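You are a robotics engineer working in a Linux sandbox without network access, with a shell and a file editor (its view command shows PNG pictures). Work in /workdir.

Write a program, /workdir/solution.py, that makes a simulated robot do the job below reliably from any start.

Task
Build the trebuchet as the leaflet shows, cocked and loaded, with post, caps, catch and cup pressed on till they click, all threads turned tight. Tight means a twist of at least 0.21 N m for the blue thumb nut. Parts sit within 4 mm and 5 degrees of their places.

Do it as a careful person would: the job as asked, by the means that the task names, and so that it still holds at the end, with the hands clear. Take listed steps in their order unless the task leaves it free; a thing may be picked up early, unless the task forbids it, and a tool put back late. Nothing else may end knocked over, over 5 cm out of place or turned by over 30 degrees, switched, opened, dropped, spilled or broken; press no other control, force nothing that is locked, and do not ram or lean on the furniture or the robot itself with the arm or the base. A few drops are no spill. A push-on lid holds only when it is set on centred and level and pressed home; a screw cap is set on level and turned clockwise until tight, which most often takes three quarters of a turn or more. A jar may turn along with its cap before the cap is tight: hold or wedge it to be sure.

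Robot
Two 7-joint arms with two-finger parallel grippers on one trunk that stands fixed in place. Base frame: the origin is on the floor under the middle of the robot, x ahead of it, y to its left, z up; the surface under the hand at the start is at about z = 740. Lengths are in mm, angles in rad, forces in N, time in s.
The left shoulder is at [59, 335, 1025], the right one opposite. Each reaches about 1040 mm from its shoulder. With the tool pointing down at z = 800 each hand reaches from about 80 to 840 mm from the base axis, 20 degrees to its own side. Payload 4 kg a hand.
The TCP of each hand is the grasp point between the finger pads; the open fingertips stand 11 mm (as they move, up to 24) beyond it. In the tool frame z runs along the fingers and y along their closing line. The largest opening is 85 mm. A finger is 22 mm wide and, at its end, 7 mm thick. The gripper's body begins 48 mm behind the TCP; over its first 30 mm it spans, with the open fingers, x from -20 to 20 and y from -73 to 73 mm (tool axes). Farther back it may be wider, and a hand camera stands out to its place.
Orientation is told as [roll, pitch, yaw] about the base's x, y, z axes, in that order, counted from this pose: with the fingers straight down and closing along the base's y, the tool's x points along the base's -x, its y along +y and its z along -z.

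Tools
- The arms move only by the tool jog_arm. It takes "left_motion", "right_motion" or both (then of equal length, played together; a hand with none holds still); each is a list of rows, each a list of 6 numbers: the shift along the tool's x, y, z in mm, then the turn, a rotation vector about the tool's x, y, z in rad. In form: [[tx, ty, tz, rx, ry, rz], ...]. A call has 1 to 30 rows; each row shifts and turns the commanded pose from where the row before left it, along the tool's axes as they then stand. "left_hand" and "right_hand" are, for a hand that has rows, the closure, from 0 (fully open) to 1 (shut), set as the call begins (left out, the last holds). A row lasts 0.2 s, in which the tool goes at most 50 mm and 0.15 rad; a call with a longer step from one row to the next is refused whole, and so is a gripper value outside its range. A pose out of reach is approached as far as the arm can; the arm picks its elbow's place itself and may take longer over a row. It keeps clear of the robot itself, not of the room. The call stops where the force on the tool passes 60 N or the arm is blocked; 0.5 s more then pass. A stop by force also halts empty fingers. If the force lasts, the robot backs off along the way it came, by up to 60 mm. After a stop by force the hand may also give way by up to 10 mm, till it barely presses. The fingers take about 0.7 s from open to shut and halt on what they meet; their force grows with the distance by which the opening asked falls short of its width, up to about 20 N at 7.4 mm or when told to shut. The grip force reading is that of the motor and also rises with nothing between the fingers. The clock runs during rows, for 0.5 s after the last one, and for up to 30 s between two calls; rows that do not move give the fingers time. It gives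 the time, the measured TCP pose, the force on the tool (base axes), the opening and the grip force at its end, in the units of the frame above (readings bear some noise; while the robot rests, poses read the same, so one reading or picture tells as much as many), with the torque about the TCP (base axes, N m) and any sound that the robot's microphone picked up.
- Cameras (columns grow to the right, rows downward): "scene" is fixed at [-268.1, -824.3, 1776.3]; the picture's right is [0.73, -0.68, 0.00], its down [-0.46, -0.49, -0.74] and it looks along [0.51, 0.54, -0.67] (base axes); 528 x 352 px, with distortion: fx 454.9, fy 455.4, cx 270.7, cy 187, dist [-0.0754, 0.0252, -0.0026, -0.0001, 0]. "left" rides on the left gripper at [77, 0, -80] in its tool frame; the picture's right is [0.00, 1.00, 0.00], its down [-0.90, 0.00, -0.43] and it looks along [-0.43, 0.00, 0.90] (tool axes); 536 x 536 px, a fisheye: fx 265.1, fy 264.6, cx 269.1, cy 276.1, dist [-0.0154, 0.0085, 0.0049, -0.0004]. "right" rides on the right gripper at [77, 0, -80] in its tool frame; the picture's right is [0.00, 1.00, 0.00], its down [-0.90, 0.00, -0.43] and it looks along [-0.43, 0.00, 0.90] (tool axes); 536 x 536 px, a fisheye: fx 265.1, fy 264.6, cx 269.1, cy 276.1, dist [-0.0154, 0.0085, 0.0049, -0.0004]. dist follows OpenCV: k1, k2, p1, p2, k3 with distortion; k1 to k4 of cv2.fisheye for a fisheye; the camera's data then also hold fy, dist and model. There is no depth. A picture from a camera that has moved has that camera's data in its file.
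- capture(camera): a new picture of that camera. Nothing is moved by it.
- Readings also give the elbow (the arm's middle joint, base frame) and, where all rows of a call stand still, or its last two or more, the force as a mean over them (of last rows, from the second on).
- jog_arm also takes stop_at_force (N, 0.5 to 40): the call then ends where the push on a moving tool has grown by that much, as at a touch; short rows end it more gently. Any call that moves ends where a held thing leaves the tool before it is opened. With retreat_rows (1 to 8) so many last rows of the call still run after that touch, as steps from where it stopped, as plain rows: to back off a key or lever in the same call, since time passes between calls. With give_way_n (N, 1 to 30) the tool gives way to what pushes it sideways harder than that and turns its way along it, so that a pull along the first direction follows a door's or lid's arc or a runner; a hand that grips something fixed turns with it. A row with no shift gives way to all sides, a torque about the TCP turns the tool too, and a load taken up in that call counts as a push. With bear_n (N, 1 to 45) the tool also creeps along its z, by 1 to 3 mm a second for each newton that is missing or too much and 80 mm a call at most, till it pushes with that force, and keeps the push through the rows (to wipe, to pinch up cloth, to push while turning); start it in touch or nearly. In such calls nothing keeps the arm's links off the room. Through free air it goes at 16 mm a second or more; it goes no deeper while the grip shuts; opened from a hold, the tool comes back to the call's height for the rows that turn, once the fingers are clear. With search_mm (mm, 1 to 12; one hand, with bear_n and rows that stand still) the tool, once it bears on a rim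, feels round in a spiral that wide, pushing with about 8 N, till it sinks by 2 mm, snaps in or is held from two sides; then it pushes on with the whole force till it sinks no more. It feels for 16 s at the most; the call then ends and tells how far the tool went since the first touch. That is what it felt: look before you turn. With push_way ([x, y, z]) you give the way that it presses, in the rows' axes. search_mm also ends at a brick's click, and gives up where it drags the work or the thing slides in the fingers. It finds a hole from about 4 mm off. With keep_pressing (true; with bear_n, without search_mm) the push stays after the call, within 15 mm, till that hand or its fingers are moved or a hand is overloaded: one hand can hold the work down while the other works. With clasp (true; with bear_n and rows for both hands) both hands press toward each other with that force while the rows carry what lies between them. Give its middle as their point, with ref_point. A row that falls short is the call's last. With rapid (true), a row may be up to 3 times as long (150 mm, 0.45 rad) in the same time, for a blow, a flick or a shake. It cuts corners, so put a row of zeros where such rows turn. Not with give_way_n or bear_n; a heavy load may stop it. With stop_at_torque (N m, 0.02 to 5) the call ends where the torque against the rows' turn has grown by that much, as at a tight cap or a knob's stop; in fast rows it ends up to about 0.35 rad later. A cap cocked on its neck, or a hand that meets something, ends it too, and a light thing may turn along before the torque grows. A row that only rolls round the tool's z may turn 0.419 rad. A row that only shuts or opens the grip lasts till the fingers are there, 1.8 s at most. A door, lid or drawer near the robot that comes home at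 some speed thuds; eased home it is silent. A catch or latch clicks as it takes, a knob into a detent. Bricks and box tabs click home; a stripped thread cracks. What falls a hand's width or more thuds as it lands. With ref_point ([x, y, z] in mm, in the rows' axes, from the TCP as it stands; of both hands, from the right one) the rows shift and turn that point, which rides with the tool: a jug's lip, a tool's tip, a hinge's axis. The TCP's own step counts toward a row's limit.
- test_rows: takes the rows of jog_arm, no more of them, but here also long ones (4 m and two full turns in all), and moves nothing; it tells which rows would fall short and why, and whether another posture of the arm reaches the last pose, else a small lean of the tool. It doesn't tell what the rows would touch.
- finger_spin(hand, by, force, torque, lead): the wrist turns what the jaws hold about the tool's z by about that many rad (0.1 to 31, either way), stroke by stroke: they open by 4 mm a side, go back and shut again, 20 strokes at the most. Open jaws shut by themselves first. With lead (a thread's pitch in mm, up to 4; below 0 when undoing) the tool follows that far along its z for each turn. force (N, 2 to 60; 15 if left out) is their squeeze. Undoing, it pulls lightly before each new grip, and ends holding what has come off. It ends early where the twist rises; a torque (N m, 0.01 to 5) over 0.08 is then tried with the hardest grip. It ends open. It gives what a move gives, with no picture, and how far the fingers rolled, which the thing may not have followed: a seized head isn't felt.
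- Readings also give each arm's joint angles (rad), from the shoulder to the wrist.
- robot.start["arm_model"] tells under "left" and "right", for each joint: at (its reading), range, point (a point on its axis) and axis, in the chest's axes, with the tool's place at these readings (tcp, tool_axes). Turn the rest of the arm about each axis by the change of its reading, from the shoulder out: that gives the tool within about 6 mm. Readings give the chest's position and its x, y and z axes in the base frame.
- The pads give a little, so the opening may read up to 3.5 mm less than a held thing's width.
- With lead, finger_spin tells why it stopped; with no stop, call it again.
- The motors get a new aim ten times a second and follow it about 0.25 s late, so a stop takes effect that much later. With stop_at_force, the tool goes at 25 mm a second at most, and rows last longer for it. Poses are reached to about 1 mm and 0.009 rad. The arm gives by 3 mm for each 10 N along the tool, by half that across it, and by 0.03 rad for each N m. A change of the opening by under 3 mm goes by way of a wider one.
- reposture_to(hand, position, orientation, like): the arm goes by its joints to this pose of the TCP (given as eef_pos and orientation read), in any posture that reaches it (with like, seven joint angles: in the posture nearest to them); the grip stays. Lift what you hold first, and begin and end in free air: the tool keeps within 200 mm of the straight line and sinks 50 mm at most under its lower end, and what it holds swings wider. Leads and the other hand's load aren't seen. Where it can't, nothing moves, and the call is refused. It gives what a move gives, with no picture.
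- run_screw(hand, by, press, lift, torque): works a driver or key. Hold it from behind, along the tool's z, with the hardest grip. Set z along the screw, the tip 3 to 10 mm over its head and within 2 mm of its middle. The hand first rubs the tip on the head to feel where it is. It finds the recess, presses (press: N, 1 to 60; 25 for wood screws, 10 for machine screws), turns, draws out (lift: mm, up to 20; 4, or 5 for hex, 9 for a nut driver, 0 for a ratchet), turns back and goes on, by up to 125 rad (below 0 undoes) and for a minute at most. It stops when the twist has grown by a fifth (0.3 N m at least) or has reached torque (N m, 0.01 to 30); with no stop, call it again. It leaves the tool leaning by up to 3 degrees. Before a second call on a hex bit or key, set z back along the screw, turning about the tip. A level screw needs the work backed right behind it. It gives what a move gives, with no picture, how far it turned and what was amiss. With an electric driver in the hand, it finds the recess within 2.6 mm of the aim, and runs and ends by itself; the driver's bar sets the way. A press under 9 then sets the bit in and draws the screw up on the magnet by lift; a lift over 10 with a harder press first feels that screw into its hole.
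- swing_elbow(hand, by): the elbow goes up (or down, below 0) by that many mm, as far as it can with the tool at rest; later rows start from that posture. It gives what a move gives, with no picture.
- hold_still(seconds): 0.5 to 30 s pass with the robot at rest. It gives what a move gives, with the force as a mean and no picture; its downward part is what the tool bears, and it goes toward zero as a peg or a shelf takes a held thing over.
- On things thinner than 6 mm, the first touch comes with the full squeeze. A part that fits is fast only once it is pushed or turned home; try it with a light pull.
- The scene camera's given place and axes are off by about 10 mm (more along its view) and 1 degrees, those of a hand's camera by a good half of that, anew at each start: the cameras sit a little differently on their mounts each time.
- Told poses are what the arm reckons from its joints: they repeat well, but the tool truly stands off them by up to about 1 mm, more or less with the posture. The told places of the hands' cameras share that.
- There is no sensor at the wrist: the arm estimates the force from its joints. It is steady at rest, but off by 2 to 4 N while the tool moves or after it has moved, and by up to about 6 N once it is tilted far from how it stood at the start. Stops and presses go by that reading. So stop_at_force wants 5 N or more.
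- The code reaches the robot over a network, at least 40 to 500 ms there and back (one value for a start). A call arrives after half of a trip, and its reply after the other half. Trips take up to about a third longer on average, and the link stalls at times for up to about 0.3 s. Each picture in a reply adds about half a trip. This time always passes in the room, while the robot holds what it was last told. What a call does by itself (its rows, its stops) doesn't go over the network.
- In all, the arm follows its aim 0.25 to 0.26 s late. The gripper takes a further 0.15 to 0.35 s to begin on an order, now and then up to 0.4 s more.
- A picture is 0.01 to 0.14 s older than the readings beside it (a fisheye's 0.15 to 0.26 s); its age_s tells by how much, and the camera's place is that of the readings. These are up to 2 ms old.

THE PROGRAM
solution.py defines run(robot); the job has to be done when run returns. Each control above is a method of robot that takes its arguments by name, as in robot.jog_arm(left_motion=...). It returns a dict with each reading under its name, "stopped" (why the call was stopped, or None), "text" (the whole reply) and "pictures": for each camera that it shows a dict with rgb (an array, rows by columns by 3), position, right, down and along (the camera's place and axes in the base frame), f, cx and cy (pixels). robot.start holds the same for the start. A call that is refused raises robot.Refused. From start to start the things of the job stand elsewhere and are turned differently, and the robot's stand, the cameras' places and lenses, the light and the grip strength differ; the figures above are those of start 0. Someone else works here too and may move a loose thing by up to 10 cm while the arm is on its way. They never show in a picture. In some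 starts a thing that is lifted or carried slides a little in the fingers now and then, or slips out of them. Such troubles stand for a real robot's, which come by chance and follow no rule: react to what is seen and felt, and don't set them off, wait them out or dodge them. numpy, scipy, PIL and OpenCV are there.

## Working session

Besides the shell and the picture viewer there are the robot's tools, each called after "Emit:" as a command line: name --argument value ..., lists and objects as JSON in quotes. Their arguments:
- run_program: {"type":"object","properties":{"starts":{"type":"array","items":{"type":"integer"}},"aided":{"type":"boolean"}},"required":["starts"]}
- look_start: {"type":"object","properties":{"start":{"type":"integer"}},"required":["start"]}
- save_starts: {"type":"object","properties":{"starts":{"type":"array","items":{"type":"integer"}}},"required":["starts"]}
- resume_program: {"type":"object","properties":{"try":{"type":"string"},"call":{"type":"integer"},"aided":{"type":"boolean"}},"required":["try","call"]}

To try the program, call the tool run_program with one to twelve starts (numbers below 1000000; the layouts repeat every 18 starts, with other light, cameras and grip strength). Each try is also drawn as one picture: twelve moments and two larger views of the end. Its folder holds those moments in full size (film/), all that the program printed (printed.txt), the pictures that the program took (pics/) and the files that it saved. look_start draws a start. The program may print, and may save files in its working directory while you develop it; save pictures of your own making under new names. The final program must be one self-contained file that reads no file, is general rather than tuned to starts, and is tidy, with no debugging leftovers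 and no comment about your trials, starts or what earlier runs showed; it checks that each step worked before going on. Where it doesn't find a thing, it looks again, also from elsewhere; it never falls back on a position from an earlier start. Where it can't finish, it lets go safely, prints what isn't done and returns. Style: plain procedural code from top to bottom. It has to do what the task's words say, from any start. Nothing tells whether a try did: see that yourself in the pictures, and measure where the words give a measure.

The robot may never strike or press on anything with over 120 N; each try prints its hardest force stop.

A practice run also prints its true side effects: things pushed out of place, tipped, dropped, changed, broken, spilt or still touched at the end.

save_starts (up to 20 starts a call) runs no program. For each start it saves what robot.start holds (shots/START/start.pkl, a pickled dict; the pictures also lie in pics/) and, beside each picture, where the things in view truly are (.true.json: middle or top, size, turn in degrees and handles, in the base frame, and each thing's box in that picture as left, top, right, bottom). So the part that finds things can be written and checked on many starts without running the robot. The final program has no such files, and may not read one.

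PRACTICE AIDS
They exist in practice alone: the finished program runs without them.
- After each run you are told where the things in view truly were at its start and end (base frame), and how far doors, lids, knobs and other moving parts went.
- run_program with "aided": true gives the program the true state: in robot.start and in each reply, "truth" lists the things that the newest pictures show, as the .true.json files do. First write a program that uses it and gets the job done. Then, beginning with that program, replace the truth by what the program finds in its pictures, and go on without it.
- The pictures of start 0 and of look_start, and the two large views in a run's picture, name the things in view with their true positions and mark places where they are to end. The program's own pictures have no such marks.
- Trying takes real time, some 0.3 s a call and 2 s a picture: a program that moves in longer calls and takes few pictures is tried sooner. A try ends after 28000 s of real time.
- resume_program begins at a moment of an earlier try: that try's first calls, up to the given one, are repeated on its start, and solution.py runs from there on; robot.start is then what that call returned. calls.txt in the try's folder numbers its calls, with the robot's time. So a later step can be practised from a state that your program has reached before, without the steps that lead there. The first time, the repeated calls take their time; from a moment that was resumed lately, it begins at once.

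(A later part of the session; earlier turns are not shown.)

```bash
cd /workdir; ls; ls dev tools runs
```

```text
dev
pics
runs
shots
solution.py
start0
tmp
tools
dev:
base0.py
base1.py
cal0.pkl
cal6.pkl
e1.py
e2.py
e3.py
e4.py
e5.py
e5lib.py
e6.py
e7.py
fit.py
head.py
m_base.py
m_fing.py
m_parts.py
p1_geo.py
p2_shapes.py
p3_vision.py
t_cal.py
vis.py

runs:
002_start0
003_start0
004_start0
005_start0
006_start18
006_start23
006_start24
006_start29
006_start32
006_start33
007_start0
008_start0
009_start0
010_start0
011_start0
012_start0
013_start0
014_start0
015_start0
016_start0
017_start0
018_start0
019_start0
020_start0
021_start0
022_start0
023_start0

tools:
cam.py
grid.py
lab.py
lay.py
pr.sh
sheet.py
up.py
v.py
```

```bash
cd /workdir; cat dev/p1_geo.py dev/p2_shapes.py
```

```text
"""Builds the trebuchet of the leaflet, one hand at a time, from what the two hand cameras show.

Lengths are in mm and angles in rad. A pose is a 4 x 4 matrix; a thing's origin is the middle of its underside.
"""
import cv2
import numpy as np
from scipy.spatial.transform import Rotation


# ---------------------------------------------------------------- geometry
def turn(vec):
    return cv2.Rodrigues(np.array(vec, float))[0]


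def rx(a):
    return turn([a, 0, 0])


def ry(a):
    return turn([0, a, 0])


def rz(a):
    return turn([0, 0, a])


def frame(R=np.eye(3), p=(0, 0, 0)):
    T = np.eye(4)
    T[:3, :3], T[:3, 3] = R, p
    return T


def shift(x=0.0, y=0.0, z=0.0):
    return frame(p=(x, y, z))


def inv(T):
    return frame(T[:3, :3].T, -T[:3, :3].T @ T[:3, 3])


def apply(T, pts):
    return np.asarray(pts, float) @ T[:3, :3].T + T[:3, 3]


def length(v):
    return np.linalg.norm(v, axis=-1)


def unit(v):
    v = np.asarray(v, float)
    return v / (length(v)[..., None] + 1e-12)


def wrap(a):
    return (a + np.pi) % (2 * np.pi) - np.pi


def rotvec(R):
    return Rotation.from_matrix(R).as_rotvec()


def nudge(T, d):
    """T turned by d[3:] about its own origin and shifted by d[:3], both in the outer axes."""
    return frame(turn(d[3:]) @ T[:3, :3], T[:3, 3] + d[:3])


def grid(*axes):
    return np.stack(np.meshgrid(*axes, indexing='ij'), -1)


# ---------------------------------------------------------------- shapes
# A shape has points along its edges, rods and balls whose outline depends on the view, and solids (boxes or upright
# cylinders) that hide and collide. Its core points lie inside the solids and its skin points on them.
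XZ = frame(rx(np.pi / 2))
YZ = frame(np.array([[0, 0, 1.0], [1, 0, 0], [0, 1, 0]]))


def box(lo, hi, T=np.eye(4)):
    lo, hi = np.array(lo, float), np.array(hi, float)
    return T @ shift(*(lo + hi) / 2), np.abs(hi - lo) / 2, False


def slab(hx, hy, z0, z1, x=0.0, y=0.0):
    return box((x - hx, y - hy, z0), (x + hx, y + hy, z1))


def drum(r, z0, z1, x=0.0, T=np.eye(4)):
    return box((x - r, -r, z0), (x + r, r, z1), T)[:2] + (True,)


def placed(solids, T):
    return [(T @ S, half, is_round) for S, half, is_round in solids]


def solid_points(solids, gap, inset=None):
    """Points on the solids, or with an inset, in them."""
    out = []
    for S, half, is_round in solids:
        half = half if inset is None else np.maximum(half - inset, 1e-3)
        counts = np.ceil(2 * half / gap - 0.01).astype(int) + 1
        p = grid(*[np.linspace(-1, 1, n) if n > 1 else [0.0] for n in counts]).reshape(-1, 3)
        if inset is None:
            p = p[np.abs(p).max(1) == 1]
        if is_round:
            p[:, :2] *= (np.abs(p[:, :2]).max(1) / (length(p[:, :2]) + 1e-9))[:, None]
        out.append(apply(S, p * half))
    return np.vstack(out)


def depth_in(pts, solids):
    """How deep each point lies in the solids (below 0: how far outside)."""
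    best = np.full(len(pts), -np.inf)
    for S, half, is_round in solids:
        p = np.abs((pts - S[:3, 3]) @ S[:3, :3])
        if is_round:
            p[:, :2] = length(p[:, :2])[:, None]
        best = np.maximum(best, (half - p).min(1))
    return best


def shape(lines, solids, rods=(), gap=1.5):
    pts, tan = [np.zeros((0, 3))], [np.zeros((0, 3))]
    for line in lines:
        for a, b in zip(line[:-1], line[1:]):
            n = max(1, int(length(b - a) / gap + 0.13))
            pts.append(a + np.outer((np.arange(n) + 0.5) / n, b - a))
            tan.append(np.tile(unit(b - a), (n, 1)))
    skin = solid_points(solids, 2.0)
    core = solid_points(solids, 2.5 * gap, 2.5)
    core = core[np.random.default_rng(0).permutation(len(core))[:120]]
    return dict(pts=np.vstack(pts), tan=np.vstack(tan), rods=list(rods), solids=solids, skin=skin, core=core,
                middle=(skin.min(0) + skin.max(0)) / 2, radius=length(np.ptp(skin, axis=0)) / 2)


def loop(poly, z, T=np.eye(4)):
    return apply(T, [(x, y, z) for x, y in list(poly) + [poly[0]]])


def oblong(hx, hy, x=0.0, y=0.0):
    return [(x - hx, y - hy), (x + hx, y - hy), (x + hx, y + hy), (x - hx, y + hy)]


def circle(r, x=0.0):
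    n = max(12, int(r * 4))
    r = r / np.cos(np.pi / n)
    return [(x + r * np.cos(a), r * np.sin(a)) for a in np.arange(n) * 2 * np.pi / n]


def mirrored(half):
    return half + [(-x, z) for x, z in half[::-1]]


def prism(poly, z0, z1, T=np.eye(4)):
    return [loop(poly, z0, T), loop(poly, z1, T)] + [apply(T, [(x, y, z0), (x, y, z1)]) for x, y in poly]


def slabs_shape(slabs, gap):
    lines = [line for hx, hy, z0, z1, x, y in slabs for line in prism(oblong(hx, hy, x, y), z0, z1)]
    return shape(lines, [slab(*s) for s in slabs], gap=gap)


def tower_shape():
    def leg(z):
        return 33.9 - 27.1 * (z - 30) / 101

    lines = prism(mirrored([(59.5, 0), (59.5, 26), (56.5, 29), (leg(29) + 5, 29), (leg(131.4) + 5, 131.4), (13.9, 131.4),
                            (13.9, 160), (5.4, 160), (4.4, 158), (4.4, 146)]), -4.1, 4.1, XZ)
    for z0, z1 in ((29, 75), (84, 131.4)):
        lines += [loop(mirrored([(leg(z0) - 5, z0), (leg(z1) - 5, z1)]), y, XZ) for y in (-4.1, 4.1)]
    solids = [slab(59.5, 4.1, 0, 29), slab(13.9, 4.1, 131.4, 146), slab(18, 4.1, 75, 84)]
    for s in (-1, 1):
        solids += [slab(4.6, 4.1, 146, 160, s * 9.3), drum(2.6, 29, 48, s * 51.2),
                   box((-4.8, -4.1, 0), (4.8, 4.1, 106), frame(ry(-s * 0.262), (s * 33.9, 0, 30)))]
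        lines.append(loop(circle(1.8, s * 51.2), 48))
    return shape(lines, solids, [((s * 51.2, 0, 29), (s * 51.2, 0, 46), 2.55) for s in (-1, 1)], gap=2.0)


def post_shape():
    lines = prism(mirrored([(8, 0), (8, 131.4), (15.5, 131.4), (15.5, 154.5), (10.2, 154.5), (9.2, 152.5), (9.2, 145)]),
                  -8, 8, YZ)
    return shape(lines, [slab(8, 8, 0, 131.4), slab(8, 15.5, 131.4, 145)]
                 + [slab(8, 2.9, 145, 154.5, 0, y) for y in (-12.6, 12.6)])


def arm_shape():
    axle = shift(-65, 0, 4.6) @ XZ
    lines = [np.array([(-140.3, y, z), (140.3, y, z)]) for y in (-8.1, 8.1) for z in (0, 9.2)]
    lines += [np.array([(x, -8.1, 4.6), (x, 8.1, 4.6)]) for x in (-144.3, 144.3)]
    lines += [loop(circle(r, x), z) for r, x, z in
              ((13.65, -130, 12.3), (3.5, -130, 55), (4, -130, 12.3), (3, 135.3, 18.4), (3.7, 135.3, 9.2))]
    lines += [loop(circle(r), s * y, axle) for r, y in ((3.7, 46.8), (4.8, 28.7)) for s in (-1, 1)]
    solids = [slab(143.3, 8.1, 0, 9.2), drum(3.7, -46.8, 46.8, 0, axle), drum(4.8, -28.7, 28.7, 0, axle),
              drum(13.65, 9.2, 12.3, -130), drum(4, 9.2, 54.5, -130), drum(3.7, 9.2, 17.4, 135.3)]
    rods = [((-130, 0, 12.3), (-130, 0, 54), 4), ((135.3, 0, 9.2), (135.3, 0, 17.4), 3.7)]
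    rods += [((-65, s * y0, 4.6), (-65, s * y1, 4.6), r) for s in (-1, 1)
             for y0, y1, r in ((8.1, 28.7, 4.8), (28.7, 46.8, 3.7))]
    return shape(lines, solids, rods, gap=2.0)


def saddle_lines(hx, hy, notch, notch_top, top, T):
    """Edges of a hollow cover with a notch in its two broad sides."""
    poly = mirrored([(notch, notch_top), (notch, 0), (hx, 0), (hx, top)])
    return [loop(poly, y, T) for y in (-hy, hy)] + [apply(T, [(x, z, -hy), (x, z, hy)]) for x in (-hx, hx) for z in (0, top)]


def round_shape(r, h, hole):
    return shape([loop(circle(q), z) for q in (r, hole) for z in (0, h)], [drum(r, 0, h)], [((0, 0, 0), (0, 0, h), r)])


SHAPES = dict(
    base=slabs_shape([(169.7, 64.7, 3, 15.3, 0, 0), (12.3, 12.3, 15.3, 37, 95, 0)]
                     + [(64.3, 8.2, 15.3, 39.2, -50, y) for y in (-35, 35)]
                     + [(18.7, 29.5, 15.3, 24.3, x, 0) for x in (-146.3, 146.3)], 4.0),
    rack=slabs_shape([(90, 70, 0, 10, 15, 0), (14, 14, 10, 30, 88, 0)] + [(68, 8, 10, 25, 0, y) for y in (-35, 35)], 4.0),
    block=slabs_shape([(14.7, 24.7, 0, 29.7, 0, 0)], 1.5),
    tower=tower_shape(),
    tie=shape(prism(oblong(43.8, 6.85), 0, 9.2) + [loop(circle(3.6, x), z) for x in (-35, 35) for z in (0, 9.2)],
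              [slab(43.8, 6.85, 0, 9.2)]),
    post=post_shape(),
    arm=arm_shape(),
    catch=shape(saddle_lines(18.7, 11.25, 10.2, 11, 14.7, YZ) + prism(oblong(2.6, 11.6), 14.7, 28.6),
                [slab(11.25, 18.7, 0, 14.7), slab(2.6, 11.6, 14.7, 28.6)]),
    cap=shape(saddle_lines(17.2, 7.1, 6, 10.9, 14.8, XZ), [slab(17.2, 7.1, 0, 14.8)]),
    disc=round_shape(19.5, 9, 5.1),
    nut=round_shape(14.55, 14.3, 4.2),
    cup=shape([loop(circle(r), z) for r, z in ((24.3, 28.5), (20.8, 28.5), (24.3, 11))],
              [drum(24.3, 11, 28.5), drum(15, 0, 11)], [((0, 0, 11), (0, 0, 28.5), 24.3)]),
    ball=shape([], [drum(np.sqrt(26 ** 2 - z * z) - 1, 26 - z, 26 + z) for z in (7, 15, 21, 25)], [((0, 0, 26), (0, 0, 26), 25.8)]),
    ring=shape([loop(circle(r), 4) for r in (20, 12)], [drum(20, 0, 8)]),
)
```

```bash
cd /workdir; cat dev/p3_vision.py; cat tools/v.py dev/t_cal.py
```

```text
# ---------------------------------------------------------------- the hand
DOWN = np.diag([-1.0, 1.0, -1.0])
MOUNT = frame(ry(-np.radians(25.5)) @ rz(np.pi / 2), (77, 0, -80))


def tip_reach(opening):
    """How far the fingertips stand beyond the TCP."""
    return np.sqrt(57.5 ** 2 - (opening / 2 - 5.7) ** 2) - 33


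def finger_solids(opening, grow=0.0):
    w, tip, solids = opening / 2, tip_reach(opening), []
    for s in (-1, 1):
        for half, y0, y1, z0, z1 in ((11, w, w + 7.5, tip - 37.5, tip), (8, w + 7, w + 14, tip - 40, tip - 6),
                                     (17, w + 1, w + 32, tip - 52, tip - 37), (17, 6 + w / 2, w + 42, -62, tip - 50),
                                     (17, 6, 76, -92, -58)):
            solids.append(box((-half - grow, s * (y0 - grow), z0), (half + grow, s * (y1 + grow), z1 + grow)))
    return solids + [slab(20 + grow, 43, -104, -48 + grow)]


def pad_shape(opening):
    """The grey strips on the finger pads, as the hand's own camera sees them."""
    tip, lines = tip_reach(opening), []
    for s in (-1, 1):
        y0, y1 = s * (opening / 2 + 1.3), s * (opening / 2 + 6.9)
        lines += [np.array([(11, y, tip - 30), (11, y, tip - 3)]) for y in (y0, y1)]
        lines.append(np.array([(11, y0, tip), (11, y1, tip)]))
    return shape(lines, [slab(1, 1, -50, -48)], gap=1.0)


# ---------------------------------------------------------------- pictures
def pixels(view, pts):
    """Where the fisheye picture shows points of the base frame."""
    p = (pts - view['cam'][:3, 3]) @ view['cam'][:3, :3]
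    r = np.hypot(p[..., 0], p[..., 1]) + 1e-9
    t = np.minimum(np.arctan2(r, p[..., 2]), 1.5)
    k, t2 = view['dist'], t * t
    s = t * (1 + t2 * (k[0] + t2 * (k[1] + t2 * (k[2] + t2 * k[3])))) / r
    return np.stack([view['f'] * s * p[..., 0] + view['cx'], view['fy'] * s * p[..., 1] + view['cy']], -1)


def rays(view, uv):
    """The directions, in the base frame, in which these places of the picture lie."""
    q = (uv - (view['cx'], view['cy'])) / (view['f'], view['fy'])
    t = np.linspace(0, 1.6, 200)
    t = np.interp(length(q), t * np.polyval(np.r_[view['dist'][3::-1], 1], t * t), t)[..., None]
    return np.concatenate([unit(q) * np.sin(t), np.cos(t)], -1) @ view['cam'][:3, :3].T


def in_picture(view, uv):
    return (np.abs(uv - 267.5).max(-1) < 262) & (length(uv - (view['cx'], view['cy'])) < 295)


def sample(image, uv, how=cv2.INTER_LINEAR):
    flat = uv.reshape(-1, 2).astype(np.float32)
    pad = np.zeros((512 - len(flat) % 512, 2), np.float32)
    got = cv2.remap(image, np.vstack([flat, pad]).reshape(-1, 512, 2), None, how)
    return got.reshape(-1, *image.shape[2:])[:len(flat)].reshape(uv.shape[:-1] + image.shape[2:])


def hidden(pts, eye, solids, slack=0.3):
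    """Which of the points a solid hides from the eye."""
    out = np.zeros(len(pts), bool)
    for S, half, is_round in solids:
        p, e = (pts - S[:3, 3]) @ S[:3, :3], (eye - S[:3, 3]) @ S[:3, :3]
        d, half = e - p + 1e-9, half - slack
        a, b = (-half - p) / d, (half - p) / d
        t0, t1 = np.maximum(np.minimum(a, b).max(1), 0), np.minimum(np.maximum(a, b).min(1), 1)
        hit = t0 < t1
        if is_round:
            t = np.clip(-(p[:, :2] * d[:, :2]).sum(1) / (d[:, :2] ** 2).sum(1), t0, t1)
            hit &= length(p[:, :2] + t[:, None] * d[:, :2]) < half[0]
        out |= hit
    return out


def in_the_way(solids, eye, point, radius):
    """Those solids that may hide something within the radius of the point."""
    way, far = unit(point - eye), length(point - eye)
    near = []
    for solid in solids:
        to = solid[0][:3, 3] - eye
        if length(to - way * np.clip(to @ way, 0, far)) < radius + length(solid[1]):
            near.append(solid)
    return near


def make_view(picture, hand, opening, mount):
    told = frame(Rotation.from_matrix(np.c_[picture['right'], picture['down'], picture['along']]).as_matrix(),
                 picture['position'])
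    soft = cv2.GaussianBlur(picture['rgb'].astype(np.float32), (0, 0), 0.7)
    view = {key: picture[key] for key in ('f', 'fy', 'cx', 'cy', 'dist')}
    view.update(hand=hand, opening=opening, tool=told @ inv(MOUNT), soft=soft)
    view['cam'] = view['tool'] @ mount
    view['fingers'] = placed(finger_solids(opening, 1.0), view['tool'])
    view['gx'], view['gy'] = (cv2.Sobel(soft, cv2.CV_32F, dx, 1 - dx, ksize=1, scale=0.5) for dx in (1, 0))
    view['grain'] = max(0.5, float(np.median(length(view['gx'][100:350, 100:430]))))
    return view


# ---------------------------------------------------------------- fitting shapes to edges
def outline(form, eye):
    """Edge points of a shape and their directions, with rods and balls as the eye (in the shape's axes) sees them."""
    pts, tan = [form['pts']], [form['tan']]
    for a, b, r in form['rods']:
        a, b = np.array(a, float), np.array(b, float)
        if length(b - a) == 0:
            far, to = length(eye - a), unit(eye - a)
            u, w = unit(np.cross(to, [0.3, 0.5, 0.1])), np.arange(90)[:, None] * 2 * np.pi / 90
            out = np.cos(w) * u + np.sin(w) * np.cross(to, u)
            pts.append(a + to * r * r / far + out * r * np.sqrt(max(0, 1 - (r / far) ** 2)))
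            tan.append(np.cross(to, out))
            continue
        axis, n = unit(b - a), max(2, int(length(b - a) / 1.5))
        to = (eye - a) - axis * ((eye - a) @ axis)
        c = r / (length(to) + 1e-9)
        for side in (-1, 1) if c < 0.9 else ():
            out = unit(to) * c + side * np.sqrt(1 - c * c) * np.cross(axis, unit(to))
            pts.append(a + r * out + np.outer((np.arange(n) + 0.5) / n, b - a))
            tan.append(np.tile(axis, (n, 1)))
    return np.vstack(pts), np.vstack(tan)


def find_edges(view, uv, normal, reach):
    """For each point, how far along its normal the picture's edge lies, and how plain that edge is (0 to 1)."""
    s = np.arange(-np.ceil(reach * 2) - 1, np.ceil(reach * 2) + 2) * 0.5
    line = uv[:, None] + s[None, :, None] * normal[:, None]
    lines = line + np.array([-1, 0, 1])[:, None, None, None] * normal[:, None, ::-1] * (1, -1)
    gx, gy = (sample(view[key], lines, cv2.INTER_CUBIC).mean(0) for key in ('gx', 'gy'))
    g = length(gx * normal[:, None, :1] + gy * normal[:, None, 1:])
    a, b, c = g[:, :-2], g[:, 1:-1], g[:, 2:]
    score = np.where((b >= a) & (b > c), b * np.exp(-(s[1:-1] / reach) ** 2), 0)
    rows, i = np.arange(len(uv)), score.argmax(1)
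    a, b, c = a[rows, i], b[rows, i], c[rows, i]
    off = s[1 + i] + np.clip(0.25 * (a - c) / (a - 2 * b + c - 1e-9), -0.5, 0.5)
    return off, np.clip((b / view['grain'] - 1.5) / 3, 0, 1) * (score[rows, i] > 0)


def measure(view, form, T, others, reach):
    """The visible edge points of a shape at T, the pixels they move by per mm, their misfit and its weight."""
    eye = view['cam'][:3, 3]
    pts, tan = outline(form, apply(inv(T), eye))
    pts, tan = apply(T, pts), tan @ T[:3, :3].T
    uv = pixels(view, pts)
    along = pixels(view, pts + 0.5 * tan) - uv
    ok = in_picture(view, uv) & (length(along) > 0.08)
    ok[ok] = ~hidden(pts[ok], eye, placed(form['solids'], T) + others)
    pts, uv, normal = pts[ok], uv[ok], unit(along[ok][:, ::-1] * (1, -1))
    slope = ((pixels(view, pts + 0.1 * np.eye(3)[:, None]) - uv) * normal).sum(2).T * 10
    return (pts, slope) + find_edges(view, uv, normal, reach)


def solve(J, misfit, weight, stiffness, drift, reach):
    """Robust least squares for the step that takes up the misfits, held by a prior from which it has drifted so far."""
    step = np.zeros(J.shape[1])
    for scale in (reach,) + (max(0.35, reach / 4),) * 4:
        w = weight / (1 + ((misfit - J @ step) / scale) ** 2) / max(0.5, reach / 3) ** 2
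        step = np.linalg.solve(J.T @ (J * w[:, None]) + stiffness, J.T @ (w * misfit) - stiffness @ drift)
    return step


def fit(views, form, T, sigma, others, reaches=(6, 4, 2.5, 1.5, 1.5), axes=None):
    """The pose near T at which the shape's edges lie on the pictures' edges, and the share of them that do.

    sigma says how far it may well be off: three shifts and three turns, along and about the given axes."""
    axes = frame(p=apply(T, form['middle'])) if axes is None else axes
    R, body = axes[:3, :3], inv(axes) @ T
    stiffness, drift = np.diag(1 / np.array(sigma, float) ** 2), np.zeros(6)
    blockers = [in_the_way(others + v['fingers'], v['cam'][:3, 3], apply(T, form['middle']), form['radius'] + 10)
                for v in views]
    for reach in reaches:
        got = [measure(v, form, T, b, reach) for v, b in zip(views, blockers)]
        pts, slope, misfit, weight = (np.concatenate(column) for column in zip(*got))
        if len(pts) < 12:
            return T, 0.0
        J = np.c_[slope @ R, np.cross(pts - apply(axes, drift[:3]), slope) @ R]
        step = solve(J, misfit, weight, stiffness, drift, reach)
        drift = drift + step
        T = axes @ frame(turn(drift[3:]), drift[:3]) @ body
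    return T, float(np.mean(weight * (np.abs(misfit - J @ step) < 0.75)))


def calibrate(job, views, base):
    """Finds how the two cameras truly sit on the hands, from the base seen from several sides and from the pads."""
    plate = shape([loop(oblong(169.7, 64.7), 15.3)], SHAPES['base']['solids'][:1], gap=4.0)
    sigma = np.r_[20, 20, 3, 0.002, 0.002, 0.1, ([8] * 3 + [0.012] * 3) * 2]
    drift, start = np.zeros(18), base
    for reach in (20, 16, 12, 8, 5, 4, 3, 4, 3, 2, 1.5, 1.5):
        rows = []
        for view in views:
            k, R, eye = 6 if view['hand'] == 'left' else 12, view['tool'][:3, :3], view['cam'][:3, 3]
            jobs = [(plate if reach > 4 else SHAPES['base'], base, view['fingers'], True)]
            if reach <= 4:
                jobs.append((pad_shape(view['opening']), view['tool'], [], False))
            for form, T, others, is_base in jobs:
                pts, slope, misfit, weight = measure(view, form, T, others, reach)
                J = np.zeros((len(pts), 18))
                J[:, :6] = np.c_[slope, np.cross(pts - T[:3, 3], slope)] * is_base
                J[:, k:k + 6] = -np.c_[slope @ R, np.cross(pts - eye, slope) @ R]
                rows.append((J, misfit, weight))
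        J, misfit, weight = (np.concatenate(column) for column in zip(*rows))
        step = solve(J, misfit, weight, np.diag(1 / sigma ** 2), drift, reach)
        drift = drift + step
        base = nudge(start, drift[:6])
        job['mount'] = dict(left=nudge(MOUNT, drift[6:12]), right=nudge(MOUNT, drift[12:]))
        for view in views:
            view['cam'] = view['tool'] @ job['mount'][view['hand']]
    return base, float(np.mean(weight * (np.abs(misfit - J @ step) < 0.75)))


import sys, pickle, time, glob, os
for _p in sorted(glob.glob('/workdir/dev/p[1-9]_*.py')): exec(compile(open(_p).read(), _p, 'exec'))
np.set_printoptions(precision=2, suppress=True, linewidth=170)
def ld(path, mount=None):
    d = pickle.load(open(path, 'rb')); h = d['hand']
    v = make_view(d['pic'], h, d['r'][h + '_opening'], MOUNT if mount is None else mount[h]); v['name'] = os.path.basename(path)[:-4]; v['rgb'] = d['pic']['rgb']; return v
def survey_set(s):
    D = glob.glob(f'/workdir/runs/006_start{s}')[0]
    return [ld(f'{D}/{h}{n}.pkl') for h in 'lr' for n in 's01234'], pickle.load(open(D + '/truth.pkl', 'rb'))
def pose(x, y, z, deg=0): return frame(rz(np.radians(deg)), (x, y, z))
def yawof(T): return np.degrees(np.arctan2(T[1, 0], T[0, 0]))
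def stack(ims, cols):
    h = max(i.shape[0] for i in ims); w = max(i.shape[1] for i in ims)
    ims = [cv2.copyMakeBorder(i, 0, h - i.shape[0] + 2, 0, w - i.shape[1] + 2, cv2.BORDER_CONSTANT) for i in ims]
    while len(ims) % cols: ims.append(ims[0] * 0)
    return np.vstack([np.hstack(ims[i:i + cols]) for i in range(0, len(ims), cols)])
def draw(view, items, size=500, half=None, label=None, centre=None):
    U, W = [np.zeros((0, 2))], [np.zeros(0)]
    for form, T, oth in items:
        pts, slope, off, w = measure(view, form, T, list(oth) + view['fingers'], 1.5); U.append(pixels(view, pts)); W.append((np.abs(off) < 0.75) * w)
    U = np.vstack(U); W = np.concatenate(W)
    c = np.array(centre) if centre is not None else (np.round((U.min(0) + U.max(0)) / 2).astype(int) if len(U) and half != 268 else np.array([268, 268]))
    h = half or (int((U.max(0) - U.min(0)).max() / 2 + 12) if len(U) else 268); s = size / 2 / h
    im = cv2.copyMakeBorder(view['soft'][..., ::-1], 400, 400, 400, 400, cv2.BORDER_CONSTANT)[400 + c[1] - h:400 + c[1] + h, 400 + c[0] - h:400 + c[0] + h]
    im = cv2.resize((255 * (im.clip(0, 255) / 255.) ** 0.75).astype(np.uint8), (size, size), interpolation=cv2.INTER_CUBIC)
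    for u, w in zip(U, W):
        q = (u - c + h + 0.5) * s - 0.5; cv2.circle(im, (int(q[0] * 8), int(q[1] * 8)), 6, (0, 255, 0) if w > 0.4 else (0, 0, 255), -1, cv2.LINE_AA, 3)
    im = im[::-1, ::-1].copy(); cv2.putText(im, label or view.get('name', ''), (5, 18), 0, 0.55, (0, 255, 255), 2); return im
KIND = {'ballast block': ('block', 15), 'tower frame': ('tower', 80), 'cross tie': ('tie', 4.5), 'throwing arm': ('arm', 26.5), 'counterweight disc': ('disc', 4.5), 'contest ball': ('ball', 26), 'bearing cap': ('cap', 7.4), 'catch post': ('post', 77.3), 'arm catch': ('catch', 14.3), 'blue thumb nut': ('nut', 7), 'throwing cup': ('cup', 14), 'trebuchet base': ('base', 19.4)}
def true_things(truth):
    out = []
    for t in truth:
        k, hh = KIND[t['name']]; z = t['centre'][2] - hh
        out.append((k, pose(*t['centre'][:2], 740 if abs(z - 740) < 2 else z, t['yaw'])))
    return out
exec(open('/workdir/tools/v.py').read())
out = {}; ims = []
for s in (18, 23, 24, 29, 32, 33):
    V, truth = survey_set(s); B = [T for k, T in true_things(truth) if k == 'base'][0]
    job = {}; t = time.time()
    base, q = calibrate(job, V, nudge(B, np.array([6, -5, 0, 0, 0, 0.03])))
    print(s, round(time.time() - t, 1), 'q', round(q, 2), base[:3, 3] - B[:3, 3], round(yawof(base) - yawof(B), 2), base[2, :2], *[np.r_[job['mount'][h][:3, 3] - MOUNT[:3, 3], np.degrees(rotvec(job['mount'][h][:3, :3] @ MOUNT[:3, :3].T))] for h in ('left', 'right')])
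    out[s] = (job['mount'], base)
    ims.append(draw(V[2], [(SHAPES['base'], base, []), ], half=268))
    print('   pads', [round(float(np.mean((np.abs(m[2]) < .75) * m[3])), 2) for m in [measure(v, pad_shape(v['opening']), v['tool'], [], 1.5) for v in V]])
    print('   base', [round(float(np.mean((np.abs(m[2]) < .75) * m[3])), 2) for m in [measure(v, SHAPES['base'], base, v['fingers'], 1.5) for v in V]])
pickle.dump(out, open('/workdir/dev/cal6.pkl', 'wb'))
cv2.imwrite('/workdir/tmp/a.png', stack(ims, 3))
```

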